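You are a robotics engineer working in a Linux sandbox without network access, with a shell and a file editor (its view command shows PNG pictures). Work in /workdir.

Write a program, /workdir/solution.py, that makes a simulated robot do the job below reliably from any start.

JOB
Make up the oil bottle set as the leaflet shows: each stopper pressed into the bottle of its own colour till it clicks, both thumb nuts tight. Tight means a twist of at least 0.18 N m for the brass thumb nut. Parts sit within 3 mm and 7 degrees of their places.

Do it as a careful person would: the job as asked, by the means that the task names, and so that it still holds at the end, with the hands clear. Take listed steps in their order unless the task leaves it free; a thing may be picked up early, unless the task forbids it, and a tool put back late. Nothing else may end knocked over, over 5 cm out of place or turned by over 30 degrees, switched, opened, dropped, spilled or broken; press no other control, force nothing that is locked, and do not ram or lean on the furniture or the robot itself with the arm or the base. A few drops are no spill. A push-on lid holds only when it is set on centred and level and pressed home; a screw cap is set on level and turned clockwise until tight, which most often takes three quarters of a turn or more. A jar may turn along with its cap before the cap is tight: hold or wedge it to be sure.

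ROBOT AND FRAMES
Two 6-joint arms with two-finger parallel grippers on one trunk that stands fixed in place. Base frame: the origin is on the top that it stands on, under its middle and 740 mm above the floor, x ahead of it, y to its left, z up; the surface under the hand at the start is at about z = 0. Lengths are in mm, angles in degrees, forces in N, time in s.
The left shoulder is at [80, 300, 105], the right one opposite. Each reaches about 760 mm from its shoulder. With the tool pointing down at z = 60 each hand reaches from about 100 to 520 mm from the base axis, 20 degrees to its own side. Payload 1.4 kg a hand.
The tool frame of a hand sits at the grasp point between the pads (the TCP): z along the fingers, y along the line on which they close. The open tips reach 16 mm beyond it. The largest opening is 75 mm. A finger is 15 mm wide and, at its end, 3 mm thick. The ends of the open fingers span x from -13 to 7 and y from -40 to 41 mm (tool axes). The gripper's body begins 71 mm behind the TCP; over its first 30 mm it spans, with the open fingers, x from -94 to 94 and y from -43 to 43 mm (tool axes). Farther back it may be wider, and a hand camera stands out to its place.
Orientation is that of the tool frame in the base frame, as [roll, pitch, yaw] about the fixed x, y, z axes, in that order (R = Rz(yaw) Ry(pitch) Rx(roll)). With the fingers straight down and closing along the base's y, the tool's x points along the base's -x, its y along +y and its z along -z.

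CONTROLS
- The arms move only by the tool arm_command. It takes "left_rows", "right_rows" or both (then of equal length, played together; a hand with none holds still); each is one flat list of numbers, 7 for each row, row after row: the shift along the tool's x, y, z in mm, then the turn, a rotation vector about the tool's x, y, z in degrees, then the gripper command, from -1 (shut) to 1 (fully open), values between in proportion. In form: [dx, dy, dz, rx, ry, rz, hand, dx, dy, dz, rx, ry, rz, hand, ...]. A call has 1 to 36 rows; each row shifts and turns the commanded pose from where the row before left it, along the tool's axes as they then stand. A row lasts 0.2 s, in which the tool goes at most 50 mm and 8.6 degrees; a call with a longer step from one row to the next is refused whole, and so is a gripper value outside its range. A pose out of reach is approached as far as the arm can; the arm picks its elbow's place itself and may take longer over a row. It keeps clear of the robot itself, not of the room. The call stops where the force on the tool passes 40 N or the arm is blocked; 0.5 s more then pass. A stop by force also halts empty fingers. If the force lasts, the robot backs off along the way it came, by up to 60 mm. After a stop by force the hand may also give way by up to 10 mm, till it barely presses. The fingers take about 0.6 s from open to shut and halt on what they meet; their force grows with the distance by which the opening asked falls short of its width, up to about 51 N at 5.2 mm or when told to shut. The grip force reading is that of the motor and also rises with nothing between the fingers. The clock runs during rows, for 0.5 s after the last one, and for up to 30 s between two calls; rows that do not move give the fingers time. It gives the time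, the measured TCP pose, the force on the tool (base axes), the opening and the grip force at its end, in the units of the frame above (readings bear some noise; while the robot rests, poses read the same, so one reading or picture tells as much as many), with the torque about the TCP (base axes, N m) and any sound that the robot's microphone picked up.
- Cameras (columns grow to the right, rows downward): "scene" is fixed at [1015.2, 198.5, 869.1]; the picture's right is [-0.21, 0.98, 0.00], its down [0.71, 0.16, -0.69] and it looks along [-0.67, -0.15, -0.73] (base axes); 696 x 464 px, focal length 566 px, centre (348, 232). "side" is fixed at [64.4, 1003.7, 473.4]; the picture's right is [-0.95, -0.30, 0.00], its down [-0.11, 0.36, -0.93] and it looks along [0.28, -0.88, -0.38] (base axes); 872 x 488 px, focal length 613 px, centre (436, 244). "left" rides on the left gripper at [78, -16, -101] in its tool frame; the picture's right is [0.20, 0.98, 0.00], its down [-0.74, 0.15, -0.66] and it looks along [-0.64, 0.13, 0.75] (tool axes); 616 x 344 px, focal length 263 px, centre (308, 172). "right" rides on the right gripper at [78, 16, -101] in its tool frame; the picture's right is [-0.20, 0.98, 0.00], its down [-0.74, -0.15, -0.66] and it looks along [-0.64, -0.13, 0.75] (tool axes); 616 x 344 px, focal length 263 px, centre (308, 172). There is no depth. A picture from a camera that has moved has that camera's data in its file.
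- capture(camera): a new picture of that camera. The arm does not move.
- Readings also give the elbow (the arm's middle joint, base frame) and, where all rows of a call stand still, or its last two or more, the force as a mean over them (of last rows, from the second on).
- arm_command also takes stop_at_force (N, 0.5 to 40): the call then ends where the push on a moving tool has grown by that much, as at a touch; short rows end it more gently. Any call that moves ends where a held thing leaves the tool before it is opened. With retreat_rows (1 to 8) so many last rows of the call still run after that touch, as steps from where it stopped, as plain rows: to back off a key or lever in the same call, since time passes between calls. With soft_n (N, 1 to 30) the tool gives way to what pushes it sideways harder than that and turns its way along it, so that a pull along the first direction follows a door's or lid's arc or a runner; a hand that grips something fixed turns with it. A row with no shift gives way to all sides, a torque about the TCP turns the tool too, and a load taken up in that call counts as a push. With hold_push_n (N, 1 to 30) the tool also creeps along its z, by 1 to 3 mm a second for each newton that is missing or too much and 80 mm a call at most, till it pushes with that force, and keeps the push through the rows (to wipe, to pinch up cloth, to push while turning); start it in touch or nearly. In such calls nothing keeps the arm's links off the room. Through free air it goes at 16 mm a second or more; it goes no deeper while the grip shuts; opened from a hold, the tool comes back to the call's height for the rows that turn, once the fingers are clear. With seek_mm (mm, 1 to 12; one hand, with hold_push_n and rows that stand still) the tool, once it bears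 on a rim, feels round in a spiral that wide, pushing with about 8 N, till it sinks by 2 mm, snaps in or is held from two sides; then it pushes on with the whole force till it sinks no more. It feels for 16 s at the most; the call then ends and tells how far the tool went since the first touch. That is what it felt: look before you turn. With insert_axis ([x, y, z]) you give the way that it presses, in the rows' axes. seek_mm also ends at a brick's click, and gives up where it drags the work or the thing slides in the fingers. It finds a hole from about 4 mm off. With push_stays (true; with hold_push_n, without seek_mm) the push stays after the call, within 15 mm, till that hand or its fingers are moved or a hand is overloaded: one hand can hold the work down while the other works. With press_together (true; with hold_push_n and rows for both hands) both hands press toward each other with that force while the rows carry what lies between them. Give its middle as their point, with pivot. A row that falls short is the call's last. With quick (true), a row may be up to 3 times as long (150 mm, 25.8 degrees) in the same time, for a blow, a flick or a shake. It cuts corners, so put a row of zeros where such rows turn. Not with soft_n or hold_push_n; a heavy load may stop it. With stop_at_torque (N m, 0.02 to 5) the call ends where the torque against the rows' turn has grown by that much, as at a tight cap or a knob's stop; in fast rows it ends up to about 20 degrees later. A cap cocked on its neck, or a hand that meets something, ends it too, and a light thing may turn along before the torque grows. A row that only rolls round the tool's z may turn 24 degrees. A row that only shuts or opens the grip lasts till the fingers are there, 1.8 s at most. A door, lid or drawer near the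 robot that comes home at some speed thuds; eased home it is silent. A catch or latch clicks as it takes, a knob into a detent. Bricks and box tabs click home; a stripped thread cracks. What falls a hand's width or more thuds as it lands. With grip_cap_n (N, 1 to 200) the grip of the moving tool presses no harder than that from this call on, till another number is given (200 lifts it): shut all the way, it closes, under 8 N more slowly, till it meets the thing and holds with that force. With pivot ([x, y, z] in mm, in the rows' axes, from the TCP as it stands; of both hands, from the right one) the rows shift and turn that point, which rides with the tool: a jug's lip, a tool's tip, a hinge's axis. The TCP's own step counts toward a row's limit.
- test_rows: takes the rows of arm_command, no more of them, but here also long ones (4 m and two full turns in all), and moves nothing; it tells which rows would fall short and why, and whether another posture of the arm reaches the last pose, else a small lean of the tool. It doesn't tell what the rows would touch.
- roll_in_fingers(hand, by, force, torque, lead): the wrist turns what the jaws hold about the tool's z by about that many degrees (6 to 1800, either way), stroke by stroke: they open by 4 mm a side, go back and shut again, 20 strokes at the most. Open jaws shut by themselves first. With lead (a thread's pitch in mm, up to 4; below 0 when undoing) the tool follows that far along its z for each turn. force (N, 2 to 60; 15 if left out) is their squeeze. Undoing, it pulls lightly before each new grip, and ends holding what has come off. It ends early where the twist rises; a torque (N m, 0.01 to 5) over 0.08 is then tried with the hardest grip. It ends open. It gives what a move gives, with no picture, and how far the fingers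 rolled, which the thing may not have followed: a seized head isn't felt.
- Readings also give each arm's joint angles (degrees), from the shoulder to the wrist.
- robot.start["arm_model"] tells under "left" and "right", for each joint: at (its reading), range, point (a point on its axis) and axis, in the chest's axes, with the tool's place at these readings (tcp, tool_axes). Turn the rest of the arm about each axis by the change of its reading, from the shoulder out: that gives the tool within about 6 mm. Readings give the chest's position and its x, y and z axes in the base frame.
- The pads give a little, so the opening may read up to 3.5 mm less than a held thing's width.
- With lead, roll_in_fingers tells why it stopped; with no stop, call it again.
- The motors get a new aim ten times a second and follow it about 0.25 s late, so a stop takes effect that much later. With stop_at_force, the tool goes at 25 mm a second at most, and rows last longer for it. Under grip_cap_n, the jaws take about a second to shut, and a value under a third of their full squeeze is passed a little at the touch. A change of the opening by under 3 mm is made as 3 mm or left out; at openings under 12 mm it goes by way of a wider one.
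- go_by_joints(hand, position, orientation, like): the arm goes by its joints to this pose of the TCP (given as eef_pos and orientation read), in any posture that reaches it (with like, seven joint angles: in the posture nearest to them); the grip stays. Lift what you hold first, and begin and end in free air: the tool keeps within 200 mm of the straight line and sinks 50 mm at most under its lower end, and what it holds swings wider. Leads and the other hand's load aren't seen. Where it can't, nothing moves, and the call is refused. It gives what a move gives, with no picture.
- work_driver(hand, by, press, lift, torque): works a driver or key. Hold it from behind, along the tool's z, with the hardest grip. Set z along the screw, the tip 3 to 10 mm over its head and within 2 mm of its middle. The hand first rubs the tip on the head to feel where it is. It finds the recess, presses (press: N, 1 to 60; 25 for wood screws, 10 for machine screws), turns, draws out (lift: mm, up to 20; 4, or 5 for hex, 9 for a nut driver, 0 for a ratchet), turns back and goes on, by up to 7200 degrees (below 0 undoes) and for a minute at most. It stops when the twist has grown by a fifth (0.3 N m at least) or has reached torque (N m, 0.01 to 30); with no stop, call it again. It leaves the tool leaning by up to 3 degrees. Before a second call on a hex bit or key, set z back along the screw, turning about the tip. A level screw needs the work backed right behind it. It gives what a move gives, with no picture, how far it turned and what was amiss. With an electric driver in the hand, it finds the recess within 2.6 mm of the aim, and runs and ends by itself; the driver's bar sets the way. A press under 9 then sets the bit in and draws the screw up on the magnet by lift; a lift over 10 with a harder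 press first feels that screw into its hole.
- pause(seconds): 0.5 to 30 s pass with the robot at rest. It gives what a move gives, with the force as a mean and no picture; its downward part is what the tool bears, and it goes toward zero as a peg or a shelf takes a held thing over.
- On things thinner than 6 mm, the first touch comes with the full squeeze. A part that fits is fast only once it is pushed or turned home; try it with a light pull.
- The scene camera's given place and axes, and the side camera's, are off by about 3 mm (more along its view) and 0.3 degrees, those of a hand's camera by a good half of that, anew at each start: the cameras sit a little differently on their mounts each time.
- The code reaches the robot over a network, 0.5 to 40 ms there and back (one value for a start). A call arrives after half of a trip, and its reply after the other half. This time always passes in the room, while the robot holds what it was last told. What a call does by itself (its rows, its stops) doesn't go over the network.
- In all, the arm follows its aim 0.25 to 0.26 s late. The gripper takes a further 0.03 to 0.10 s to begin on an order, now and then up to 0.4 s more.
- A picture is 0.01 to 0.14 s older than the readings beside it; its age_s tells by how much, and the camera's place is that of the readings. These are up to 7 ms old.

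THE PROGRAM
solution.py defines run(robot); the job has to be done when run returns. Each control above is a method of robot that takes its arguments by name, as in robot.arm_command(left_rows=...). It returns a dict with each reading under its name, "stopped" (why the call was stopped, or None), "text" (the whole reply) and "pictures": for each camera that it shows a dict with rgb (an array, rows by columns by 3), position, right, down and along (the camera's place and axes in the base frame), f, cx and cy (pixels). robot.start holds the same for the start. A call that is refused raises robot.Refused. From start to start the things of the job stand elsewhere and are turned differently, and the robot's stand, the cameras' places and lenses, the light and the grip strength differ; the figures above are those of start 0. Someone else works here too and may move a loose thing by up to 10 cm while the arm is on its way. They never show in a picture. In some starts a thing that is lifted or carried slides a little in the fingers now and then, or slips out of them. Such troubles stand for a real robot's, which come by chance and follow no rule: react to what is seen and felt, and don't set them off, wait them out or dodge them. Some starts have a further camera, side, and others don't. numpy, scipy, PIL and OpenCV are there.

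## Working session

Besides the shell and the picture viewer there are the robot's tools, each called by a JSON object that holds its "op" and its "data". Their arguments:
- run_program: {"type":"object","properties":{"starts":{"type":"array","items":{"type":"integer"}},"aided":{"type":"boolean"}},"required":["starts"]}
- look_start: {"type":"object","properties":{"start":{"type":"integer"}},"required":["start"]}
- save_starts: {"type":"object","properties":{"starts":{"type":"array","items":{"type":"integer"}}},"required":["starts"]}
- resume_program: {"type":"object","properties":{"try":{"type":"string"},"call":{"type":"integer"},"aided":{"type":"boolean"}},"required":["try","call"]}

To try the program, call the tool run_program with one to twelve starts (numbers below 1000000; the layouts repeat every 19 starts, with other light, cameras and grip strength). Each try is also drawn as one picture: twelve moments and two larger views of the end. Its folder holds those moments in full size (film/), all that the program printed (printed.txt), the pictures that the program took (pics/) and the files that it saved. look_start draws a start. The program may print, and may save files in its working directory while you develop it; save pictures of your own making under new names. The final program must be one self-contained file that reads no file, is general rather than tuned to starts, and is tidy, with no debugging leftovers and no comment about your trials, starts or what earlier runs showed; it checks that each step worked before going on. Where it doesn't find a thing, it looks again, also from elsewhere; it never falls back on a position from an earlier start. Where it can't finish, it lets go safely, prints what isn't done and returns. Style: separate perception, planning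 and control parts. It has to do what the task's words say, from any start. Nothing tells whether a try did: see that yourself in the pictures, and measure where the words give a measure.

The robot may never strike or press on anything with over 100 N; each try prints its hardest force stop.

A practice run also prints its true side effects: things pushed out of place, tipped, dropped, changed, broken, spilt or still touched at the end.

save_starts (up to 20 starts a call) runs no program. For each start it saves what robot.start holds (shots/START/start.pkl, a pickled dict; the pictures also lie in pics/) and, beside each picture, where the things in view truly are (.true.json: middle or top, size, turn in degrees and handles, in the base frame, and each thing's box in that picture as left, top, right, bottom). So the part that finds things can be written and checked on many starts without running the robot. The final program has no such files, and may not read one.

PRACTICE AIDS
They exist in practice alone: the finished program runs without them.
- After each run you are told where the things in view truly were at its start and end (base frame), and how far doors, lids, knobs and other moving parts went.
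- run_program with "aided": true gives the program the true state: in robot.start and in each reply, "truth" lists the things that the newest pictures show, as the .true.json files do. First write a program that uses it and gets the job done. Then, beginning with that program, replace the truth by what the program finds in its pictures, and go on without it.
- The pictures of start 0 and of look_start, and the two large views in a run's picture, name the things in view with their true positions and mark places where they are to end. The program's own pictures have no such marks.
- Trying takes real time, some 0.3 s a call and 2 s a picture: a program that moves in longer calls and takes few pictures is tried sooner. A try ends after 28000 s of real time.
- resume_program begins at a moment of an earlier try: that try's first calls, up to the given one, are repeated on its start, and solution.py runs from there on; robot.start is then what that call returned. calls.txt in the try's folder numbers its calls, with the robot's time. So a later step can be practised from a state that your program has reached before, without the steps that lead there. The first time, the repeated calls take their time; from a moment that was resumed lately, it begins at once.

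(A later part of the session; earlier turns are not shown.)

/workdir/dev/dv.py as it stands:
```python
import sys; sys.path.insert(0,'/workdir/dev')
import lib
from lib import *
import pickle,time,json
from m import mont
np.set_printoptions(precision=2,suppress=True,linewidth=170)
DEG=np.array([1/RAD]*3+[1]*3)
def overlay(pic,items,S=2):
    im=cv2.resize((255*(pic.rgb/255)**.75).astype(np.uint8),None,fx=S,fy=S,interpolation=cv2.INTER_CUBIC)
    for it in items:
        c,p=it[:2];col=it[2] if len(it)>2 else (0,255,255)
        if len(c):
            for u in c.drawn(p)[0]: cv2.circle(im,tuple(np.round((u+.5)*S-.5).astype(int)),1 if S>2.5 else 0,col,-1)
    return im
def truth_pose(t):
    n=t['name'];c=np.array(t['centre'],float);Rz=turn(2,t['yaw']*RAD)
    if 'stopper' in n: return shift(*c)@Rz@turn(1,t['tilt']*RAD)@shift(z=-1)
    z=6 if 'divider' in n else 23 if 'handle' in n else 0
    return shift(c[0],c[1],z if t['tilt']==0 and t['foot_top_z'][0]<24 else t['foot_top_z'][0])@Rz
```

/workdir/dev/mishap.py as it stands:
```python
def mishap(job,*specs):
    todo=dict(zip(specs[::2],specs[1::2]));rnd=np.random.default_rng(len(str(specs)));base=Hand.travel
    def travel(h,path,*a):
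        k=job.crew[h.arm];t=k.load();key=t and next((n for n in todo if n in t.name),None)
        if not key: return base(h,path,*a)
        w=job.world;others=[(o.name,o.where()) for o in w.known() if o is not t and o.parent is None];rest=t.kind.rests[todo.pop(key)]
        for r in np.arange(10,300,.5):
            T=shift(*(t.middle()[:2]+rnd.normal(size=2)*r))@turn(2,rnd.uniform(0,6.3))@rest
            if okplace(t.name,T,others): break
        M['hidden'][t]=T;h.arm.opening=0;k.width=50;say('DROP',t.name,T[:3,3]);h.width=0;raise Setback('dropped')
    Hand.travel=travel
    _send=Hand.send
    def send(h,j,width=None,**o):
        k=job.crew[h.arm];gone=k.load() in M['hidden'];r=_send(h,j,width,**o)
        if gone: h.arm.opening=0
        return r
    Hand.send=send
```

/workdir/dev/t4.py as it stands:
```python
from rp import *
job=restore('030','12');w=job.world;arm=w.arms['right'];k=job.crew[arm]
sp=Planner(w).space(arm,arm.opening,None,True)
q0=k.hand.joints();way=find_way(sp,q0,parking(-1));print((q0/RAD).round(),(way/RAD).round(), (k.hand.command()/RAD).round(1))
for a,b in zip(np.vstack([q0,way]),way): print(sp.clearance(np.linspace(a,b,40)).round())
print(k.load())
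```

```bash
cd /workdir && cat /tmp/exp039.py /tmp/t4.py; for s in 1004 1006 1007 1008 1009 1011; do echo == $s; grep -E "twist|== fasten nut|stroke [6-9]" runs/046_start$s/say.txt | awk '{ if ($4=="twist") printf "%s:%s ", int($5), $7; else printf "\n[%s %s] ", $4, $5 }'; echo; done; grep -n -A48 "== black bottle" runs/046_start1007/say.txt | cut -c1-130
```

```text
def nut_truth(s):
    S['r'].capture(camera=s.arm.name);tr_=S['r'].truth or []
    n=[t for t in tr_ if 'nut' in t['name']];c=[t for t in tr_ if 'caddy' in t['name']]
    n=min(n,key=lambda t:np.linalg.norm(t['centre']-s.nut.middle())) if n else None
    return (n['yaw'],n['centre'][2]) if n else None,c[0]['yaw'] if c else None
lib.probe=nut_truth
_tighten=Screwing.tighten
def tighten(s):
    a=_tighten(s)
    if a is None:
        h=s.hand;goal=h.command();h.send(h.shaken(goal,1)+[goal]*2);say('   T3 %.2f'%s.arm.torque[2],nut_truth(s))
    return a
Screwing.tighten=tighten
import sys; sys.path.insert(0,'/workdir/dev')
from rp import *
import re
for run in sys.argv[1:]:
    d=rundir(run);L=read_log(d,False);lines=open(d+'/say.txt').read().split('\n')
    st=[int(l.split()[1][1:]) for l in lines if 'fasten nut' in l]
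    Ts={int(l.split()[1][1:]):l for l in lines if 'twist' in l or 'T3' in l}
    for a in st:
        ends=[n for n in Ts if n>a and all(not a<b<n for b in st)]
        if not ends: continue
        seq=[];ref=None
        for e in L:
            if a<=e['n']<=max(ends) and e['name']=='capture' and e['r'].get('truth'):
                tr_=e['r']['truth'];c=[t for t in tr_ if 'caddy' in t['name']];n=[t for t in tr_ if 'nut' in t['name'] and t['centre'][2]>190]
                if not c or not n: continue
                if ref is None: ref=max(n,key=lambda t:t['centre'][2])['centre']
                n=min(n,key=lambda t:np.linalg.norm(np.subtract(t['centre'],ref)))
                if np.linalg.norm(np.subtract(n['centre'],ref))<50: seq.append((e['n'],n['yaw']-c[0]['yaw'],n['centre'][2]))
        y=np.array([s[1] for s in seq]);dy=(np.diff(y)+330)%360-330;cum=-np.r_[0,np.cumsum(dy)]
        first=min(i for i,s in enumerate(seq) if s[0]>=min(ends))
        print(run,a,'z0',seq[0][2],'rundown',sorted(set(cum[:first].round()))[-5:],'first',cum[first],'end',cum[-1],'yaw0',y[0]%360,'yawend',y[-1]%360)
        if seq[0][2]>208:
            out=[];last=None
            for (n,_,_),c in zip(seq,cum):
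                if n in Ts:
                    T=re.findall(r'T3? ((?:-?\d\.\d\d ?)+)',Ts[n])[0].split()
                    if last is None or c>last: out.append('%d:%s'%(c-2160,'/'.join(x[-2:] if x[0]!='-' else '-' for x in T[-2:])))
                    last=c
            print('   ',' '.join(out))
== 1004

[== fasten] 
[stroke 6.2] 3:0.16 4:0.24 6:0.19 7:0.25 9:0.26 10:0.24 12:0.25 13:0.23 15:0.25 16:0.24 18:0.25 19:0.23 21:0.32 22:0.26 24:0.26 25:0.23 27:0.24 28:0.21 30:0.05 33:0.23 34:0.07 37:0.02 40:-0.02 43:-0.01 46:-0.01 49:-0.03 52:-0.03 55:0.06 58:0.30 60:0.30 61:0.33 63:0.28 64:0.34 66:0.25 67:0.33 69:0.28 70:0.35 72:0.32 73:0.38 
[== fasten] 
[stroke 6.0] 
[stroke 6.2] 3:0.04 6:0.16 7:0.17 9:0.21 10:0.17 12:0.16 13:0.21 15:0.19 16:0.21 18:0.16 19:0.17 21:0.17 22:0.23 24:0.24 25:0.26 27:0.25 28:0.23 30:0.14 31:0.12 34:0.05 37:0.14 39:0.09 42:0.06 45:0.11 48:0.14 49:0.06 52:0.14 54:0.10 57:0.14 58:0.14 60:0.13 61:0.15 63:0.11 66:0.16 67:0.12 70:0.09 73:0.07 76:0.07 79:0.08 82:0.15 84:0.06 87:0.16 88:0.07 91:0.15 93:0.08 96:0.12 99:0.09 102:0.12 105:0.14 106:0.12 109:0.11 112:0.13 114:0.14 115:0.10 118:0.12 
[stroke 6.5] 3:-0.09 6:-0.14 9:-0.11 12:-0.07 15:0.09 18:0.42 19:0.54 
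== 1006

[== fasten] 
[stroke 6.2] 3:0.10 6:0.13 7:0.12 10:0.14 12:0.19 13:0.17 15:0.18 16:0.19 18:0.13 19:0.21 21:0.15 22:0.20 24:0.08 27:0.12 30:0.08 33:0.06 36:0.07 39:0.04 42:0.09 45:0.11 48:0.11 51:0.03 54:0.07 57:0.09 60:0.09 63:0.11 66:0.13 67:0.07 70:0.15 72:0.13 73:0.12 76:0.09 79:0.06 82:0.16 84:0.18 85:0.14 87:0.13 88:0.10 91:0.01 94:0.06 97:0.01 100:0.13 102:0.16 103:0.07 106:0.14 108:0.04 111:0.06 114:-0.03 117:0.10 120:0.10 123:0.08 
[stroke 6.5] 3:0.33 4:0.25 6:0.31 7:0.26 9:0.22 10:0.26 12:0.19 13:0.20 15:0.06 18:0.13 19:0.09 22:0.10 25:0.03 28:0.03 31:-0.10 34:0.18 36:0.18 37:0.15 39:0.17 40:0.19 42:0.17 43:0.16 45:0.13 46:0.16 48:0.16 49:0.12 52:0.19 54:0.15 55:0.19 57:0.15 58:0.17 60:0.16 61:0.21 63:0.21 64:0.13 66:0.20 67:0.20 69:0.24 70:0.22 72:0.22 73:0.20 75:0.23 76:0.24 78:0.15 79:0.19 81:0.23 82:0.23 84:0.24 85:0.22 87:0.21 88:0.23 90:0.20 91:0.24 93:0.23 94:0.22 96:0.17 97:0.19 99:0.17 100:0.14 102:0.20 103:0.16 105:0.17 106:0.18 108:0.22 109:0.13 111:0.19 112:0.22 114:0.22 115:0.16 117:0.19 118:0.18 120:0.22 121:0.20 123:0.26 
[stroke 6.9] 3:0.21 4:0.31 6:0.27 7:0.26 9:0.24 10:0.16 12:0.19 13:0.24 15:0.13 16:0.10 19:0.07 22:0.01 25:0.05 28:0.02 31:0.22 33:0.22 34:0.27 36:0.27 37:0.35 39:0.36 40:0.26 42:0.35 
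[== fasten] 
[stroke 6.2] 3:-0.09 6:0.01 9:0.19 10:0.05 13:0.17 15:0.11 18:0.18 19:0.11 22:0.20 24:0.25 25:0.23 27:0.21 28:0.26 30:0.30 31:0.29 33:0.33 34:0.34 36:0.26 37:0.22 39:0.32 40:0.36 42:0.38 43:0.36 
== 1007

[== fasten] 
[stroke 6.2] 3:0.09 6:0.12 9:0.13 10:0.17 12:0.16 13:0.29 15:0.20 16:0.28 18:0.25 19:0.19 21:0.22 22:0.21 24:0.24 25:0.22 27:0.33 28:0.29 30:0.32 31:0.38 
[== fasten] 
[stroke 6.2] 3:0.05 6:0.16 7:0.16 9:0.14 10:0.09 13:0.24 15:0.16 16:0.15 18:0.19 19:0.15 21:0.00 24:0.03 27:0.02 30:0.00 33:-0.07 36:0.11 39:0.20 40:0.20 42:0.23 43:0.23 45:0.20 46:0.27 48:0.27 49:0.30 51:0.23 52:0.26 54:0.29 55:0.27 57:0.29 58:0.31 60:0.26 61:0.36 63:0.29 64:0.41 
== 1008

[== fasten] 
[stroke 6.2] 3:0.10 6:0.18 7:0.10 10:0.12 13:0.05 16:-0.01 19:-0.03 22:0.04 25:0.06 28:0.15 30:0.16 31:0.16 33:0.15 34:0.22 36:0.21 37:0.23 39:0.12 42:0.17 43:0.04 46:0.12 49:0.10 52:0.11 55:0.08 58:0.10 61:0.07 64:0.07 67:0.05 70:0.29 72:0.07 75:0.10 78:0.13 79:0.10 82:0.09 85:0.06 88:0.16 90:0.08 93:0.09 96:0.08 99:0.32 100:0.39 102:0.32 103:0.37 
[== fasten] 
[stroke 6.1] 
[stroke 6.2] 3:-0.06 6:-0.02 9:0.00 12:0.11 15:0.05 18:0.04 21:0.07 24:0.16 25:0.11 28:0.09 31:0.05 34:0.22 36:0.29 37:0.27 39:0.23 40:0.26 42:0.30 43:0.27 45:0.30 46:0.28 48:0.30 49:0.24 51:0.37 52:0.35 54:0.34 
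== 1009

[== fasten] 
[stroke 6.0] 
[stroke 6.2] 3:0.04 6:0.10 9:0.12 12:0.07 15:0.13 16:0.02 19:0.04 22:0.05 25:0.11 28:0.18 30:0.19 31:0.20 33:0.17 34:0.24 36:0.19 37:0.25 39:0.20 40:0.17 42:0.27 43:0.21 45:0.20 46:0.22 48:0.31 49:0.32 51:0.37 52:0.32 
[== fasten] 
[stroke 6.1] 
[stroke 6.2] 3:-0.02 6:-0.05 9:-0.03 12:0.00 15:0.04 18:0.04 21:0.16 22:0.21 24:0.26 25:0.12 28:0.18 30:0.23 31:0.26 33:0.28 34:0.30 36:0.21 37:0.29 39:0.24 40:0.28 42:0.25 43:0.37 45:0.32 46:0.33 48:0.30 
== 1011

[== fasten] 
[stroke 6.0] 
[stroke 6.2] 3:-0.07 6:0.08 9:0.06 12:0.17 13:0.18 15:0.16 16:0.14 18:0.16 19:0.08 22:0.19 24:0.20 25:0.21 27:0.32 28:0.26 30:0.28 31:0.25 33:0.26 34:0.32 36:0.33 37:0.37 39:0.31 
[== fasten] 
[stroke 6.1] 
[stroke 6.2] 3:0.07 6:0.23 7:0.10 10:0.20 12:0.20 13:0.18 15:0.17 16:0.16 18:0.24 19:0.20 21:0.24 22:0.25 24:0.19 25:0.21 27:0.29 28:0.28 30:0.26 31:0.28 33:0.25 34:0.30 36:0.26 37:0.29 39:0.34 40:0.37 42:0.35 
38:473 #138 p63 == black bottle right 1.8 to caddy [29.5 30.0 9.0] hold [23.5 9.7 -133.3 0.2 0.2 116.2]
39-479 #146 p66   off [1.0 0.1 -0.2] sunk 0.0
40-480 #147 p66 gripped black bottle opening 24.2
41-502 #158 p72    miss [-0.5 -0.6 1.1 0.7 -0.7 78.0] F [-0.7 -0.1 -1.5]
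42-508 #162 p74    miss [-0.1 -0.0 0.2 0.9 -0.8 59.1] F [-0.9 -0.4 -2.4]
43-512 #163 p74   gate 54 0 height 55.0
44-516 #167 p76    miss [-0.8 0.7 0.1 -0.8 -2.8 58.7] F [1.6 0.0 -1.6]
45-519 #170 p78    miss [0.0 -0.2 0.0 0.1 0.7 59.4] F [-0.8 0.4 -3.7]
46-523 #171 p78   gate 54 1 height 55.0
47-527 #175 p80    miss [-1.1 1.8 -0.3 -2.1 -0.5 58.8] F [-0.7 -0.8 -2.5]
48-531 #178 p82    miss [-0.1 0.3 -0.4 -0.1 -0.8 58.7] F [-0.2 0.6 -1.8]
49-534 #179 p82   gate 54 2 height 54.7
50-538 #183 p84    miss [-0.4 0.4 -0.1 0.1 -1.1 58.1] F [0.2 0.0 -2.0]
51-542 #184 p84   gate 54 3 height 54.2
52-546 #188 p86    miss [-0.3 0.1 -0.0 -0.4 -1.7 57.5] F [-0.7 0.3 -2.5]
53-549 #189 p86   gate 54 4 height 54.9
54-553 #193 p88    miss [-0.3 0.4 0.1 -0.7 -0.6 58.4] F [1.2 -0.3 -2.0]
55-556 #194 p88   gate 54 5 height 54.7
56-560 #198 p90    miss [-0.5 0.2 -0.5 0.0 -1.9 57.1] F [0.7 -0.5 -2.6]
57-564 #201 p92    miss [-0.0 -0.2 0.0 1.0 0.4 46.5] F [-0.6 0.5 -1.0]
58-564 #201 p92   gate 54 6 height 46.5
59-569 #205 p94    miss [0.1 0.4 0.1 -2.6 0.8 25.3] F [0.4 -0.2 -0.8]
60-569 #205 p94   gate 34 0 height 25.3
61-573 #208 p96    miss [-0.3 -0.1 0.2 -0.9 0.5 0.9] F [1.5 0.2 3.1]
62-573 #208 p96   down 0.9
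63-583 #217 p99 == green bottle right 1.3 to caddy [-29.5 30.0 9.0] hold [39.0 10.4 -145.5 -0.1 -0.1 116.2]
64-589 #224 p102   off [-0.6 0.9 1.0] sunk 0.0
65-590 #225 p102 gripped green bottle opening 24.2
66-607 #235 p108    miss [-1.3 0.2 1.0 0.9 -1.3 80.7] F [-0.6 -0.4 -2.0]
67-613 #239 p110    miss [0.1 -0.1 -0.1 0.9 -0.5 58.3] F [-0.5 0.1 -3.2]
68-617 #242 p112    miss [-0.0 -0.1 -0.1 1.6 -0.7 44.8] F [3.0 -0.4 -1.1]
69-617 #242 p112   gate 54 0 height 44.8
70-621 #246 p114    miss [-0.2 -0.1 0.0 1.0 0.1 24.2] F [1.9 -1.1 -2.1]
71-621 #246 p114   gate 34 0 height 24.2
72-625 #249 p116    miss [-0.3 -0.4 -0.0 1.6 0.3 0.8] F [-0.3 -0.3 1.7]
73-625 #249 p116   down 0.8
74-635 #258 p119 == blue bottle right 1.0 to caddy [29.5 -30.0 9.0] hold [5.2 -9.1 59.8 -0.7 -1.2 115.8]
75-643 #268 p123   off [0.0 -0.5 -1.2] sunk 0.0
76-644 #269 p123 gripped blue bottle opening 23.9
77-668 #280 p129    miss [-0.1 0.4 -0.8 -1.4 -1.8 75.1] F [0.6 1.0 -1.1]
78-673 #284 p131    miss [0.3 0.0 -0.1 0.8 1.3 58.9] F [-1.3 -0.7 -2.6]
79-677 #287 p133    miss [-0.0 0.2 0.0 0.0 0.7 43.6] F [-0.2 0.8 -1.1]
80-677 #287 p133   gate 54 0 height 43.6
81-682 #291 p135    miss [0.2 -0.1 0.1 -0.2 1.3 23.8] F [-0.7 -0.4 -1.7]
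82-682 #291 p135   gate 34 0 height 23.8
83-686 #294 p137    miss [0.5 -0.4 -0.0 1.2 1.6 0.9] F [0.8 0.2 1.8]
84-686 #294 p137   down 0.9
85-698 #303 p140 == white bottle right 4.4 to caddy [-29.5 -30.0 9.0] hold [-11.8 -28.4 -43.9 -1.3 1.3 115.2]
86-705 #311 p143   off [0.3 -0.3 0.9] sunk 0.0
```

```bash
cd /workdir && cp /tmp/exp039.py dev/exp.py && timeout 500 python dev/mock.py "[(3,1)]" 2>&1 | tail -3
```

```text
(3, 1) ok 113s 29min moves 19 worst 27 {'winding': 1}
```

{"op": "run_program", "data": {"starts": [1005,1010,1012,1013,1014,1015,1016,1017], "aided": true}}

```text
start 1005: the program ran to its end; ended at 2728 s after 1359 calls; force stops 0; side effects: none; picture: runs/047_start1005/film.png
truly, at the start (base frame, mm): oak caddy middle [260.0, -371.0, 105.0], turned -28.0 degrees; pale divider middle [154.0, 54.0, 34.0], turned -73.0 degrees; dark divider middle [200.0, 68.0, 34.0], turned -73.0 degrees; oak handle middle [476.0, 104.0, 29.0], turned -93.0 degrees; green oil bottle middle [307.0, -103.0, 64.0], turned -89.0 degrees; cork drip collar middle [292.0, -204.0, 6.0], turned -175.0 degrees; black oil bottle middle [587.0, -255.0, 64.0], turned -178.0 degrees; cork drip collar middle [501.0, -175.0, 6.0], turned 61.0 degrees; white oil bottle middle [423.0, -356.0, 64.0], turned -172.0 degrees; cork drip collar middle [300.0, -546.0, 6.0], turned 93.0 degrees; blue oil bottle middle [442.0, -553.0, 64.0], turned 129.0 degrees; cork drip collar middle [553.0, -405.0, 6.0], turned -90.0 degrees; brass thumb nut middle [363.0, 223.0, 8.0], turned 19.0 degrees; brass thumb nut middle [558.0, 115.0, 8.0], turned 143.0 degrees; green stopper middle [417.0, -160.0, 14.0], turned -38.0 degrees; black stopper middle [296.0,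 157.0, 14.0], turned 29.0 degrees
truly, at the end (base frame, mm): oak caddy middle [210.0, -108.0, 105.0], turned 6.0 degrees; pale divider middle [210.0, -107.0, 38.0], turned -174.0 degrees; dark divider middle [210.0, -108.0, 38.0], turned -84.0 degrees; oak handle middle [210.0, -107.0, 191.0], turned -175.0 degrees; green oil bottle middle [179.0, -80.0, 74.0], turned 6.0 degrees; cork drip collar middle [245.0, -134.0, 106.0], turned 115.0 degrees; black oil bottle middle [238.0, -75.0, 74.0], turned 98.0 degrees; cork drip collar middle [177.0, -80.0, 106.0], turned 71.0 degrees; white oil bottle middle [185.0, -139.0, 74.0], turned 5.0 degrees; cork drip collar middle [238.0, -75.0, 107.0], turned 175.0 degrees; blue oil bottle middle [244.0, -132.0, 74.0], turned -174.0 degrees; cork drip collar middle [185.0, -139.0, 107.0], turned -55.0 degrees; brass thumb nut middle [295.0, -93.0, 211.0], turned 169.0 degrees; brass thumb nut middle [128.0, -116.0, 205.0], turned 10.0 degrees; green stopper middle [179.0, -80.0, 140.0], turned -46.0 degrees; black stopper middle [238.0, -75.0, 140.0], turned 110.0 degrees
Setback: the right hand doesn't get to the blue stopper
Setback: the left arm was stopped in row 19 (left hand): the held thing left the tool; the commanded pose is now the measured one
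Setback: the nut isn't in its place
Setback: the caddy or the nut can't be found
Setback: the caddy or the nut can't be found
Setback: the caddy or the nut can't be found
Setback: the caddy or the nut can't be found
Setback: the caddy or the nut can't be found
Setback: the caddy or the nut can't be found
Not done: the nut isn't in place.

start 1010: the program ran to its end; ended at 2457 s after 1367 calls; force stops 0; side effects: none; picture: runs/047_start1010/film.png
truly, at the start (base frame, mm): oak caddy middle [216.0, -40.0, 105.0], turned -86.0 degrees; pale divider middle [286.0, 256.0, 34.0], turned -80.0 degrees; dark divider middle [334.0, 265.0, 34.0], turned -80.0 degrees; oak handle middle [498.0, 301.0, 29.0], turned -86.0 degrees; green oil bottle middle [332.0, 36.0, 64.0], turned 91.0 degrees; cork drip collar middle [581.0, -230.0, 6.0], turned -161.0 degrees; black oil bottle middle [414.0, -205.0, 64.0], turned 58.0 degrees; cork drip collar middle [361.0, 125.0, 6.0], turned 14.0 degrees; white oil bottle middle [480.0, 126.0, 64.0], turned 159.0 degrees; cork drip collar middle [340.0, -315.0, 6.0], turned 164.0 degrees; blue oil bottle middle [439.0, -344.0, 64.0], turned -67.0 degrees; cork drip collar middle [336.0, -431.0, 6.0], turned -165.0 degrees; brass thumb nut middle [403.0, -7.0, 8.0], turned 43.0 degrees; brass thumb nut middle [173.0, 350.0, 8.0], turned 164.0 degrees; green stopper middle [593.0, 32.0, 12.0], turned 14.0 degrees; black stopper middle [105.0, 161.0, 14.0], turned -19.0 degrees
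truly, at the end (base frame, mm): 
Setback: the left arm was stopped in row 10 (left hand): the held thing left the tool; the commanded pose is now the measured one
Setback: the nut doesn't come to rest in its place
Setback: the nut doesn't come to rest in its place
Setback: the nut doesn't come to rest in its place
Setback: the nut doesn't come to rest in its place
Setback: the nut doesn't come to rest in its place
Setback: the nut doesn't come to rest in its place
Not done: the nut isn't in place.

start 1012: the program ran to its end; ended at 2134 s after 1143 calls; force stops 0; side effects: none; picture: runs/047_start1012/film.png
truly, at the start (base frame, mm): oak caddy middle [308.0, 50.0, 105.0], turned -91.0 degrees; pale divider middle [300.0, 248.0, 34.0], turned -92.0 degrees; dark divider middle [348.0, 246.0, 34.0], turned -92.0 degrees; oak handle middle [495.0, 280.0, 29.0], turned -90.0 degrees; green oil bottle middle [159.0, 89.0, 64.0], turned 11.0 degrees; cork drip collar middle [560.0, 55.0, 6.0], turned -155.0 degrees; black oil bottle middle [122.0, -127.0, 64.0], turned -27.0 degrees; cork drip collar middle [450.0, -315.0, 6.0], turned -20.0 degrees; white oil bottle middle [448.0, -110.0, 64.0], turned 109.0 degrees; cork drip collar middle [362.0, -137.0, 6.0], turned -76.0 degrees; blue oil bottle middle [438.0, -239.0, 64.0], turned -170.0 degrees; cork drip collar middle [310.0, -277.0, 6.0], turned 139.0 degrees; brass thumb nut middle [523.0, 424.0, 8.0], turned 71.0 degrees; brass thumb nut middle [193.0, 195.0, 8.0], turned -66.0 degrees; green stopper middle [160.0, 364.0, 13.0], turned 76.0 degrees; black stopper middle [346.0, 362.0, 14.0], turned -39.0 degrees
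truly, at the end (base frame, mm): oak caddy middle [299.0, 58.0, 105.0], turned -100.0 degrees; pale divider middle [298.0, 58.0, 38.0], turned -100.0 degrees; dark divider middle [298.0, 58.0, 38.0], turned 170.0 degrees; oak handle middle [299.0, 58.0, 191.0], turned -100.0 degrees; green oil bottle middle [333.0, 82.0, 74.0], turned -10.0 degrees; cork drip collar middle [274.0, 95.0, 106.0], turned -179.0 degrees; black oil bottle middle [324.0, 23.0, 74.0], turned -10.0 degrees; cork drip collar middle [264.0, 33.0, 106.0], turned 43.0 degrees; white oil bottle middle [275.0, 94.0, 74.0], turned 80.0 degrees; cork drip collar middle [334.0, 83.0, 106.0], turned -131.0 degrees; blue oil bottle middle [265.0, 32.0, 74.0], turned 79.0 degrees; cork drip collar middle [323.0, 23.0, 106.0], turned 112.0 degrees; brass thumb nut middle [284.0, -23.0, 205.0], turned 97.0 degrees; brass thumb nut middle [313.0, 139.0, 205.0], turned -145.0 degrees; green stopper middle [333.0, 82.0, 140.0], turned -151.0 degrees; black stopper middle [324.0, 23.0, 140.0], turned 166.0 degrees
The set is made up.

start 1013: the program ran to its end; ended at 3388 s after 1822 calls; force stops 0; side effects: none; picture: runs/047_start1013/film.png
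truly, at the start (base frame, mm): oak caddy middle [396.0, 256.0, 105.0], turned -89.0 degrees; pale divider middle [289.0, 471.0, 34.0], turned -92.0 degrees; dark divider middle [337.0, 470.0, 34.0], turned -92.0 degrees; oak handle middle [494.0, 514.0, 29.0], turned -74.0 degrees; green oil bottle middle [392.0, 5.0, 64.0], turned -141.0 degrees; cork drip collar middle [180.0, 230.0, 6.0], turned -83.0 degrees; black oil bottle middle [367.0, -123.0, 64.0], turned 115.0 degrees; cork drip collar middle [523.0, 98.0, 6.0], turned 54.0 degrees; white oil bottle middle [174.0, -81.0, 64.0], turned 91.0 degrees; cork drip collar middle [477.0, 20.0, 6.0], turned -26.0 degrees; blue oil bottle middle [280.0, -18.0, 64.0], turned -85.0 degrees; cork drip collar middle [508.0, -128.0, 6.0], turned 71.0 degrees; brass thumb nut middle [164.0, 476.0, 8.0], turned -62.0 degrees; brass thumb nut middle [516.0, 652.0, 8.0], turned 125.0 degrees; green stopper middle [225.0, 301.0, 13.0], turned -146.0 degrees; black stopper middle [546.0, 271.0, 14.0], turned -159.0 degrees
truly, at the end (base frame, mm): oak caddy middle [205.0, 61.0, 105.0], turned -12.0 degrees; pale divider middle [205.0, 61.0, 38.0], turned 168.0 degrees; dark divider middle [205.0, 61.0, 38.0], turned 78.0 degrees; oak handle middle [205.0, 61.0, 191.0], turned 168.0 degrees; green oil bottle middle [182.0, 96.0, 74.0], turned 78.0 degrees; cork drip collar middle [239.0, 85.0, 106.0], turned -4.0 degrees; black oil bottle middle [240.0, 84.0, 74.0], turned 79.0 degrees; cork drip collar middle [180.0, 97.0, 106.0], turned -109.0 degrees; white oil bottle middle [171.0, 37.0, 74.0], turned 168.0 degrees; cork drip collar middle [231.0, 26.0, 106.0], turned -38.0 degrees; blue oil bottle middle [229.0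, 26.0, 74.0], turned -102.0 degrees; cork drip collar middle [169.0, 37.0, 106.0], turned 72.0 degrees; brass thumb nut middle [125.0, 78.0, 205.0], turned 170.0 degrees; brass thumb nut middle [285.0, 44.0, 205.0], turned -54.0 degrees; green stopper middle [182.0, 96.0, 140.0], turned -92.0 degrees; black stopper middle [240.0, 84.0, 140.0], turned 71.0 degrees
Setback: the left arm was stopped in row 11 (left hand): the held thing left the tool; the commanded pose is now the measured one
Setback: the black bottle isn't where it was
Setback: the black bottle isn't where it was
Setback: the green stopper has turned in the fingers
Setback: the left arm was stopped in row 10 (left hand): the held thing left the tool; the commanded pose is now the measured one
Setback: the nut doesn't come to rest in its place
Setback: the nut doesn't come to rest in its place
Setback: the nut doesn't come to rest in its place
Setback: the nut doesn't come to rest in its place
Setback: the right arm was stopped in row 27 (right hand): the held thing left the tool; the commanded pose is now the measured one
The set is made up.

start 1014: the program ran to its end; ended at 2298 s after 1265 calls; force stops 0; side effects: none; picture: runs/047_start1014/film.png
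truly, at the start (base frame, mm): oak caddy middle [402.0, -244.0, 105.0], turned -151.0 degrees; pale divider middle [296.0, -16.0, 34.0], turned -90.0 degrees; dark divider middle [344.0, -16.0, 34.0], turned -90.0 degrees; oak handle middle [495.0, 37.0, 29.0], turned -110.0 degrees; green oil bottle middle [633.0, -351.0, 64.0], turned -36.0 degrees; cork drip collar middle [415.0, -578.0, 6.0], turned -139.0 degrees; black oil bottle middle [191.0, -661.0, 64.0], turned -106.0 degrees; cork drip collar middle [213.0, -361.0, 6.0], turned 26.0 degrees; white oil bottle middle [323.0, -571.0, 64.0], turned 108.0 degrees; cork drip collar middle [92.0, -472.0, 6.0], turned 23.0 degrees; blue oil bottle middle [316.0, -478.0, 64.0], turned 70.0 degrees; cork drip collar middle [553.0, -563.0, 6.0], turned 52.0 degrees; brass thumb nut middle [225.0, -172.0, 8.0], turned -146.0 degrees; brass thumb nut middle [144.0, 129.0, 8.0], turned 119.0 degrees; green stopper middle [264.0, 124.0, 14.0], turned 138.0 degrees; black stopper middle [396.0, 146.0, 14.0], turned -105.0 degrees
truly, at the end (base frame, mm): oak caddy middle [401.0, -243.0, 105.0], turned -152.0 degrees; pale divider middle [401.0, -243.0, 38.0], turned -153.0 degrees; dark divider middle [401.0, -242.0, 38.0], turned 117.0 degrees; oak handle middle [401.0, -243.0, 191.0], turned -153.0 degrees; green oil bottle middle [442.0, -256.0, 74.0], turned 25.0 degrees; cork drip collar middle [441.0, -255.0, 106.0], turned -97.0 degrees; black oil bottle middle [388.0, -283.0, 74.0], turned -62.0 degrees; cork drip collar middle [365.0, -228.0, 106.0], turned -127.0 degrees; white oil bottle middle [415.0, -203.0, 74.0], turned 28.0 degrees; cork drip collar middle [388.0, -283.0, 106.0], turned -175.0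 degrees; blue oil bottle middle [363.0, -230.0, 74.0], turned 115.0 degrees; cork drip collar middle [415.0, -202.0, 107.0], turned -26.0 degrees; brass thumb nut middle [328.0, -281.0, 205.0], turned 149.0 degrees; brass thumb nut middle [473.0, -205.0, 205.0], turned -38.0 degrees; green stopper middle [442.0, -256.0, 140.0], turned 95.0 degrees; black stopper middle [388.0, -283.0, 140.0], turned -132.0 degrees
Setback: the blue stopper has turned in the fingers
The set is made up.

start 1015: the program ran to its end; ended at 2344 s after 1257 calls; force stops 0; side effects: none; picture: runs/047_start1015/film.png
truly, at the start (base frame, mm): oak caddy middle [379.0, 131.0, 105.0], turned -161.0 degrees; pale divider middle [245.0, 350.0, 34.0], turned -84.0 degrees; dark divider middle [293.0, 355.0, 34.0], turned -84.0 degrees; oak handle middle [500.0, 348.0, 29.0], turned -82.0 degrees; green oil bottle middle [300.0, -339.0, 64.0], turned -130.0 degrees; cork drip collar middle [378.0, -236.0, 6.0], turned -69.0 degrees; black oil bottle middle [356.0, -145.0, 64.0], turned 56.0 degrees; cork drip collar middle [516.0, -219.0, 6.0], turned 119.0 degrees; white oil bottle middle [206.0, -210.0, 64.0], turned 179.0 degrees; cork drip collar middle [532.0, -70.0, 6.0], turned -34.0 degrees; blue oil bottle middle [120.0, 14.0, 64.0], turned -5.0 degrees; cork drip collar middle [400.0, -16.0, 6.0], turned -155.0 degrees; brass thumb nut middle [192.0, 152.0, 8.0], turned -74.0 degrees; brass thumb nut middle [310.0, 477.0, 8.0], turned 66.0 degrees; green stopper middle [421.0, 559.0, 14.0], turned -72.0 degrees; black stopper middle [280.0, 528.0, 14.0], turned -22.0 degrees
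truly, at the end (base frame, mm): oak caddy middle [253.0, -1.0, 105.0], turned 87.0 degrees; pale divider middle [253.0, -1.0, 38.0], turned 87.0 degrees; dark divider middle [253.0, -1.0, 38.0], turned 177.0 degrees; oak handle middle [252.0, 0.0, 191.0], turned -93.0 degrees; green oil bottle middle [222.0, -30.0, 74.0], turned -3.0 degrees; cork drip collar middle [226.0, 30.0, 106.0], turned -177.0 degrees; black oil bottle middle [225.0, 32.0, 74.0], turned 87.0 degrees; cork drip collar middle [221.0, -30.0, 106.0], turned 177.0 degrees; white oil bottle middle [281.0, -30.0, 74.0], turned 178.0 degrees; cork drip collar middle [283.0, -30.0, 106.0], turned 23.0 degrees; blue oil bottle middle [284.0, 25.0, 74.0], turned -3.0 degrees; cork drip collar middle [284.0, 26.0, 106.0], turned -171.0 degrees; brass thumb nut middle [249.0, -83.0, 205.0], turned -48.0 degrees; brass thumb nut middle [257.0, 81.0, 205.0], turned -57.0 degrees; black stopper middle [225.0, 32.0, 140.0], turned 148.0 degrees; white stopper middle [281.0, -30.0, 140.0], turned -174.0 degrees
Setback: the black stopper has turned in the fingers
The set is made up.

start 1016: the program ran to its end; ended at 2246 s after 1243 calls; force stops 0; side effects: none; picture: runs/047_start1016/film.png
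truly, at the start (base frame, mm): oak caddy middle [284.0, 49.0, 105.0], turned 43.0 degrees; pale divider middle [231.0, 265.0, 34.0], turned -90.0 degrees; dark divider middle [279.0, 265.0, 34.0], turned -90.0 degrees; oak handle middle [463.0, 258.0, 29.0], turned -87.0 degrees; green oil bottle middle [456.0, 107.0, 64.0], turned -52.0 degrees; cork drip collar middle [551.0, -53.0, 6.0], turned 162.0 degrees; black oil bottle middle [478.0, -34.0, 64.0], turned -20.0 degrees; cork drip collar middle [194.0, -281.0, 6.0], turned 102.0 degrees; white oil bottle middle [435.0, -265.0, 64.0], turned -133.0 degrees; cork drip collar middle [317.0, -194.0, 6.0], turned 128.0 degrees; blue oil bottle middle [430.0, -411.0, 64.0], turned -9.0 degrees; cork drip collar middle [141.0, -119.0, 6.0], turned 137.0 degrees; brass thumb nut middle [83.0, 173.0, 8.0], turned -113.0 degrees; brass thumb nut middle [141.0, 380.0, 8.0], turned -177.0 degrees; green stopper middle [320.0, 329.0, 14.0], turned 155.0 degrees; black stopper middle [452.0, 462.0, 14.0], turned -41.0 degrees
truly, at the end (base frame, mm): oak caddy middle [295.0, 25.0, 105.0], turned 97.0 degrees; pale divider middle [295.0, 25.0, 38.0], turned -83.0 degrees; dark divider middle [295.0, 24.0, 38.0], turned -173.0 degrees; oak handle middle [295.0, 25.0, 191.0], turned -82.0 degrees; green oil bottle middle [271.0, -9.0, 74.0], turned -83.0 degrees; cork drip collar middle [326.0, -2.0, 106.0], turned 110.0 degrees; black oil bottle middle [262.0, 52.0, 74.0], turned 7.0 degrees; cork drip collar middle [321.0, 60.0, 106.0], turned 140.0 degrees; white oil bottle middle [328.0, -1.0, 74.0], turned -83.0 degrees; cork drip collar middle [272.0, -7.0, 106.0], turned 139.0 degrees; blue oil bottle middle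 [322.0, 60.0, 74.0], turned 98.0 degrees; cork drip collar middle [262.0, 54.0, 106.0], turned -49.0 degrees; brass thumb nut middle [305.0, -56.0, 205.0], turned -17.0 degrees; brass thumb nut middle [284.0, 106.0, 205.0], turned -108.0 degrees; green stopper middle [271.0, -9.0, 140.0], turned 132.0 degrees; black stopper middle [262.0, 52.0, 140.0], turned -86.0 degrees
The set is made up.

start 1017: the program ran to its end; ended at 2502 s after 1343 calls; force stops 0; side effects: none; picture: runs/047_start1017/film.png
truly, at the start (base frame, mm): oak caddy middle [212.0, -52.0, 105.0], turned -73.0 degrees; pale divider middle [190.0, 197.0, 34.0], turned -95.0 degrees; dark divider middle [238.0, 193.0, 34.0], turned -95.0 degrees; oak handle middle [393.0, 252.0, 29.0], turned -90.0 degrees; green oil bottle middle [366.0, -87.0, 64.0], turned 76.0 degrees; cork drip collar middle [145.0, -285.0, 6.0], turned -11.0 degrees; black oil bottle middle [269.0, -411.0, 64.0], turned -71.0 degrees; cork drip collar middle [110.0, -410.0, 6.0], turned 66.0 degrees; white oil bottle middle [466.0, -425.0, 64.0], turned 130.0 degrees; cork drip collar middle [427.0, -311.0, 6.0], turned 81.0 degrees; blue oil bottle middle [212.0, -512.0, 64.0], turned -159.0 degrees; cork drip collar middle [228.0, -257.0, 6.0], turned -8.0 degrees; brass thumb nut middle [384.0, 63.0, 8.0], turned -36.0 degrees; brass thumb nut middle [-36.0, 295.0, 8.0], turned -9.0 degrees; green stopper middle [235.0, 326.0, 14.0], turned -12.0 degrees; black stopper middle [483.0, 273.0, 14.0], turned -31.0 degrees
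truly, at the end (base frame, mm): oak caddy middle [207.0, -87.0, 105.0], turned -2.0 degrees; pale divider middle [207.0, -87.0, 38.0], turned 178.0 degrees; dark divider middle [207.0, -87.0, 38.0], turned -92.0 degrees; oak handle middle [207.0, -86.0, 191.0], turned 179.0 degrees; green oil bottle middle [180.0, -58.0, 74.0], turned 89.0 degrees; cork drip collar middle [239.0, -116.0, 106.0], turned -42.0 degrees; black oil bottle middle [238.0, -59.0, 74.0], turned 87.0 degrees; cork drip collar middle [175.0, -115.0, 106.0], turned 66.0 degrees; white oil bottle middle [177.0, -115.0, 74.0], turned 178.0 degrees; cork drip collar middle [238.0, -58.0, 107.0], turned -130.0 degrees; blue oil bottle middle [237.0, -117.0, 74.0], turned 88.0 degrees; brass thumb nut middle [289.0, -89.0, 205.0], turned 4.0 degrees; green stopper middle [180.0, -58.0, 140.0], turned -91.0 degrees; black stopper middle [238.0, -59.0, 140.0], turned 16.0 degrees; white stopper middle [177.0, -115.0, 140.0], turned 79.0 degrees; blue stopper middle [237.0, -117.0, 140.0], turned 98.0 degrees
Setback: the collar isn't where it was
Setback: the green stopper has turned in the fingers
The set is made up.
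```

```bash
cd /workdir; for s in 1010 1005; do echo == $s; grep -v -E "stroke|twist" runs/047_start$s/say.txt | awk '/== handle/{f=1} f' | grep -v search | cut -c1-150 | tail -n +12 | head -90; done
```

```text
== 1010
1256 #740 p334   off [-0.1 -0.2 1.7] sunk 0.0
1257 #741 p334 gripped nut opening 24.7
1272 #751 p340    miss [0.1 0.3 -0.2 -2.9 -1.1 29.9] F [-0.2 0.5 -1.7]
1277 #755 p342    miss [0.0 0.1 0.0 0.6 0.1 9.6] F [0.5 -0.8 -0.3]
1282 #758 p344    miss [-0.3 -0.2 0.1 0.3 -0.3 0.1] F [0.9 0.3 1.4]
1282 #758 p344   gate 6.2 0 height 0.1
1286 #761 p346    miss [-0.6 -0.5 0.2 0.4 -0.5 0.1] F [0.0 -1.0 4.9]
1286 #761 p346   down 0.1
1291 #766 p348 == fasten nut left 8.8 125.00000000000001
1301 #779 p354   off [-0.2 0.4 0.2] sunk 0.0
1825 #990 p373    T3 0.25 ((-102.0, 205.0), -87.0)
1835 #996 p374 == nut left 4.0 to caddy [82.0 0.0 203.0] hold [27.4 -21.0 102.3 1.3 -4.7 17.4]
1839 #1003 p377   off [0.3 -1.1 0.5] sunk 0.0
1840 #1004 p377 gripped nut opening 23.9
1841 #1005 p377 stopped in row 10 (left hand): the held thing left the tool; the commanded pose is now the measured one
1841 #1006 p377 SETBACK the left arm was stopped in row 10 (left hand): the held thing left the tool; the commanded pose is now the measured one
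1854 #1017 p383 verify nut [133.5 333.8 8.0]
1859 #1020 p384 == nut left 35.6 to None [390.0 0.0 0.0] hold [-15.7 27.2 58.6 1.6 2.7 18.4]
1866 #1028 p387   off [0.2 0.8 1.1] sunk 0.0
1867 #1029 p387 gripped nut opening 24.2
1876 #1034 p389    miss [0.2 -0.7 0.1 0.7 2.4 44.5] F [-0.5 0.8 0.1]
1879 #1036 p390    miss [-0.2 -0.3 -0.3 0.3 -0.5 -0.2] F [-0.4 0.7 -0.4]
1879 #1036 p390   down -0.2
1889 #1043 p392 == nut right 4.5 to caddy [82.0 0.0 203.0] hold [19.6 -25.6 73.2 -1.3 -4.7 17.4]
1903 #1060 p403   off [-0.3 -0.5 0.6] sunk 0.0
1904 #1061 p403 gripped nut opening 24.7
1921 #1072 p409    miss [-0.1 0.1 0.4 -1.3 0.7 29.1] F [-0.4 -0.9 -0.5]
1925 #1076 p411    miss [0.0 -0.0 -0.1 0.2 -0.5 10.7] F [0.5 0.1 -1.1]
1930 #1079 p413    miss [0.0 0.0 0.1 0.5 -0.9 -0.9] F [-0.3 0.2 0.5]
1930 #1079 p413   gate 6.2 0 height -0.9
1932 #1082 p415    miss [-0.1 0.1 0.1 0.0 -0.6 -3.7] F [1.0 1.4 1.5]
1932 #1082 p415   down -3.7
1932 #1082 p415 SETBACK the nut doesn't come to rest in its place
1950 #1091 p421    miss [-0.2 -0.2 -0.0 -1.6 -1.3 44.5] F [1.1 0.4 -0.7]
1953 #1093 p422    miss [-0.3 0.1 0.0 -0.5 -1.2 -1.9] F [2.1 0.1 0.2]
1953 #1093 p422   down -1.9
1959 #1100 p424 == nut right 4.6 to caddy [82.0 0.0 203.0] hold [23.5 -23.5 87.8 -0.0 -4.9 17.4]
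1966 #1110 p428   off [0.4 0.0 3.0] sunk 0.0
1967 #1111 p428 gripped nut opening 22.9
1990 #1122 p434    miss [-0.4 0.5 0.4 -1.0 1.2 27.4] F [-0.5 0.1 0.3]
1995 #1126 p436    miss [0.0 0.1 -0.0 -0.1 0.4 9.8] F [0.6 -0.7 -1.7]
2000 #1129 p438    miss [0.7 0.4 -0.0 -1.1 -0.4 2.3] F [-0.5 0.0 2.4]
2000 #1129 p438   gate 6.2 0 height 2.3
2006 #1133 p440    miss [-0.3 -0.1 -0.1 -0.6 1.0 10.2] F [0.2 -0.4 -0.6]
2009 #1136 p442    miss [-0.1 0.1 0.1 -0.3 0.3 9.9] F [-0.7 -0.1 0.1]
2014 #1139 p444    miss [-0.5 -0.1 0.1 0.3 0.4 -2.3] F [0.7 -1.0 -0.4]
2014 #1139 p444   gate 6.2 1 height -2.3
2017 #1142 p446    miss [-0.0 0.1 -0.1 -0.3 0.2 -4.9] F [0.4 0.3 -0.1]
2017 #1142 p446   down -4.9
2017 #1142 p446 SETBACK the nut doesn't come to rest in its place
2035 #1151 p452    miss [0.2 0.1 -0.2 -2.1 -0.0 44.8] F [-1.4 -0.9 -0.1]
2038 #1153 p453    miss [0.1 -0.0 -0.3 0.0 -0.3 -3.1] F [-1.2 -0.2 -0.5]
2038 #1153 p453   down -3.1
2045 #1160 p455 == nut right 4.5 to caddy [82.0 0.0 203.0] hold [23.5 -23.5 87.8 -0.0 -4.9 17.4]
2051 #1167 p458   off [-0.5 0.3 0.8] sunk 0.0
2052 #1168 p458 gripped nut opening 24.4
2068 #1178 p464    miss [0.3 0.5 0.1 -1.9 3.0 28.2] F [0.3 1.0 0.2]
2073 #1182 p466    miss [-3.3 -0.0 0.1 0.3 0.4 8.5] F [0.1 0.9 -0.2]
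2077 #1185 p468    miss [-0.4 -0.4 -0.3 0.3 -0.2 9.7] F [0.7 0.3 2.0]
2080 #1188 p470    miss [-0.0 0.1 -0.1 0.7 -0.1 -1.8] F [0.5 0.1 -1.3]
2080 #1188 p470   gate 6.2 0 height -1.8
2083 #1191 p472    miss [-0.1 0.2 0.0 -0.1 0.2 -4.1] F [1.0 -0.7 -1.2]
2083 #1191 p472   down -4.1
2083 #1191 p472 SETBACK the nut doesn't come to rest in its place
2102 #1200 p478    miss [0.4 0.4 -0.1 -1.5 0.1 45.8] F [0.1 -0.5 -0.5]
2105 #1202 p479    miss [0.1 0.1 -0.0 -0.4 0.5 -1.5] F [-0.2 0.3 -0.5]
2105 #1202 p479   down -1.5
2111 #1209 p481 == nut right 5.1 to caddy [82.0 0.0 203.0] hold [23.5 -23.5 87.8 -0.0 -4.9 17.4]
2120 #1219 p486   off [0.9 0.9 2.1] sunk 0.0
2121 #1220 p486 gripped nut opening 24.4
2141 #1231 p492    miss [0.5 0.1 0.3 0.0 2.0 28.9] F [0.5 0.6 0.4]
2146 #1235 p494    miss [-3.3 0.2 -0.1 0.3 0.2 9.9] F [-0.8 -0.3 -2.7]
2150 #1238 p496    miss [0.0 0.2 -0.1 0.6 -0.0 10.5] F [0.6 -0.4 0.7]
2153 #1241 p498    miss [-0.1 0.1 0.3 0.1 0.0 -2.2] F [1.1 0.6 -0.2]
2153 #1241 p498   gate 6.2 0 height -2.2
2156 #1244 p500    miss [0.1 0.3 -0.1 0.1 -0.2 -3.7] F [0.9 -0.4 -0.3]
2156 #1244 p500   down -3.7
2156 #1244 p500 SETBACK the nut doesn't come to rest in its place
2174 #1253 p506    miss [-0.3 -0.1 0.0 0.2 -1.3 43.4] F [0.2 1.1 0.1]
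2178 #1255 p507    miss [0.1 0.1 -0.2 0.2 -1.3 -1.6] F [-0.2 0.1 -0.8]
2178 #1255 p507   down -1.6
2184 #1262 p509 == nut right 4.7 to caddy [82.0 0.0 203.0] hold [23.5 -23.5 87.8 -0.0 -4.9 17.4]
2190 #1270 p512   off [0.6 -0.1 2.3] sunk 0.0
2191 #1271 p512 gripped nut opening 23.9
2207 #1281 p518    miss [-1.5 0.7 0.1 -1.0 1.3 26.1] F [-0.2 -0.2 -0.1]
2212 #1285 p520    miss [-0.5 0.3 -0.0 -0.6 0.3 9.3] F [-1.5 0.5 -0.7]
2216 #1288 p522    miss [-0.2 -0.0 0.1 -0.4 0.2 -2.4] F [1.6 0.8 1.8]
2216 #1288 p522   gate 6.2 0 height -2.4
2219 #1291 p524    miss [-0.1 -0.2 0.0 -0.3 0.2 -5.3] F [-0.1 -1.2 -0.7]
2219 #1291 p524   down -5.3
== 1005
1313 #769 p353 gripped nut opening 23.3
1320 #772 p354 stopped in row 19 (left hand): the held thing left the tool; the commanded pose is now the measured one
1321 #773 p354 SETBACK the left arm was stopped in row 19 (left hand): the held thing left the tool; the commanded pose is now the measured one
1347 #791 p362 == nut left 4.5 to caddy [-82.0 0.0 203.0] hold [3.9 -29.8 14.7 -4.7 -1.3 17.4]
1353 #798 p365   off [-0.1 0.0 0.2] sunk 0.0
1353 #799 p365 gripped nut opening 24.4
1371 #810 p371    miss [0.2 0.1 0.4 -2.3 0.7 29.7] F [-0.2 1.0 -1.6]
1375 #814 p373    miss [0.2 -0.1 0.1 0.9 -0.1 10.9] F [-0.4 -1.2 0.1]
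1378 #817 p375    miss [-0.0 -0.3 -0.1 0.6 -0.2 10.4] F [-0.2 -0.5 -0.4]
1383 #820 p377    miss [0.1 -0.3 0.0 0.4 0.2 -0.3] F [-0.1 -0.1 0.7]
1383 #820 p377   gate 6.2 0 height -0.3
1387 #823 p379    miss [0.3 -0.7 -0.0 0.3 0.1 -0.2] F [-0.4 1.0 -0.7]
1387 #823 p379   down -0.2
1392 #828 p381 == fasten nut right 11.8 90.0
1408 #839 p385   off [-0.2 0.0 0.1] sunk 0.0
1888 #1036 p410    T3 0.28 ((21.0, 46.0), 10.0)
1898 #1042 p411 == nut right 4.2 to caddy [82.0 0.0 203.0] hold [11.8 -28.4 43.9 -3.4 -3.4 17.4]
1910 #1056 p419   off [-0.4 1.3 1.7] sunk 0.0
1911 #1057 p419 gripped nut opening 24.4
1933 #1070 p427    miss [0.1 -0.4 -0.4 0.9 -0.3 27.7] F [-0.7 -0.7 -1.3]
1940 #1076 p431    miss [-0.1 0.1 -0.1 -0.2 -0.5 8.6] F [1.3 1.0 0.4]
1947 #1081 p435    miss [0.6 -0.2 0.2 -0.4 1.4 2.2] F [0.4 1.3 2.9]
1947 #1081 p435   gate 6.2 0 height 2.2
1953 #1086 p439    miss [1.3 -0.1 0.2 -0.2 1.5 2.2] F [-0.8 0.9 4.2]
1953 #1086 p439   down 2.2
1960 #1093 p443 released unseen nut
1967 #1100 p447 SETBACK the nut isn't in its place
1971 #1104 p450 in seat? nut False
1972 #1105 p451 in seat? nut False
1981 #1110 p453 in seat? nut None
1990 #1116 p456 in seat? nut None
2000 #1122 p458 in seat? nut None
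2009 #1127 p460 in seat? nut False
2026 #1139 p465 SETBACK the caddy or the nut can't be found
2030 #1143 p468 in seat? nut False
2039 #1149 p471 in seat? nut None
2043 #1151 p472 in seat? nut False
2045 #1153 p473 in seat? nut False
2049 #1155 p474 in seat? nut False
2052 #1157 p475 in seat? nut None
2077 #1171 p480 in seat? nut None
2092 #1180 p483 SETBACK the caddy or the nut can't be found
2097 #1184 p486 in seat? nut False
2099 #1185 p487 in seat? nut False
2107 #1190 p489 in seat? nut None
2123 #1200 p493 in seat? nut False
2127 #1202 p494 in seat? nut False
2131 #1205 p495 in seat? nut False
2134 #1207 p496 in seat? nut False
2142 #1211 p498 in seat? nut False
2142 #1211 p498 verify nut [499.0 -659.2 8.0]
2151 #1220 p502 SETBACK the caddy or the nut can't be found
2155 #1224 p505 in seat? nut False
2157 #1225 p506 in seat? nut False
2165 #1230 p508 in seat? nut None
2171 #1234 p510 in seat? nut False
2195 #1251 p516 in seat? nut False
2213 #1262 p520 in seat? nut False
2213 #1262 p520 SETBACK the caddy or the nut can't be found
2217 #1266 p523 in seat? nut False
2219 #1267 p524 in seat? nut False
2227 #1272 p526 in seat? nut None
2232 #1276 p528 in seat? nut False
2244 #1283 p531 in seat? nut False
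2251 #1287 p533 in seat? nut None
2256 #1290 p534 in seat? nut False
2265 #1297 p537 in seat? nut False
2268 #1299 p538 in seat? nut None
2268 #1299 p538 SETBACK the caddy or the nut can't be found
2272 #1303 p541 in seat? nut False
2274 #1304 p542 in seat? nut False
2282 #1309 p544 in seat? nut None
2287 #1313 p546 in seat? nut False
2291 #1316 p547 in seat? nut False
2293 #1318 p548 in seat? nut False
2298 #1321 p549 in seat? nut False
2303 #1324 p550 in seat? nut False
2304 #1326 p551 in seat? nut False
2322 #1339 p556 SETBACK the caddy or the nut can't be found
2327 #1342 p557 in seat? nut None
2332 #1346 p560 in seat? nut False
2333 #1347 p561 in seat? nut False
2342 #1352 p563 in seat? nut None
2349 #1359 p565 END
```

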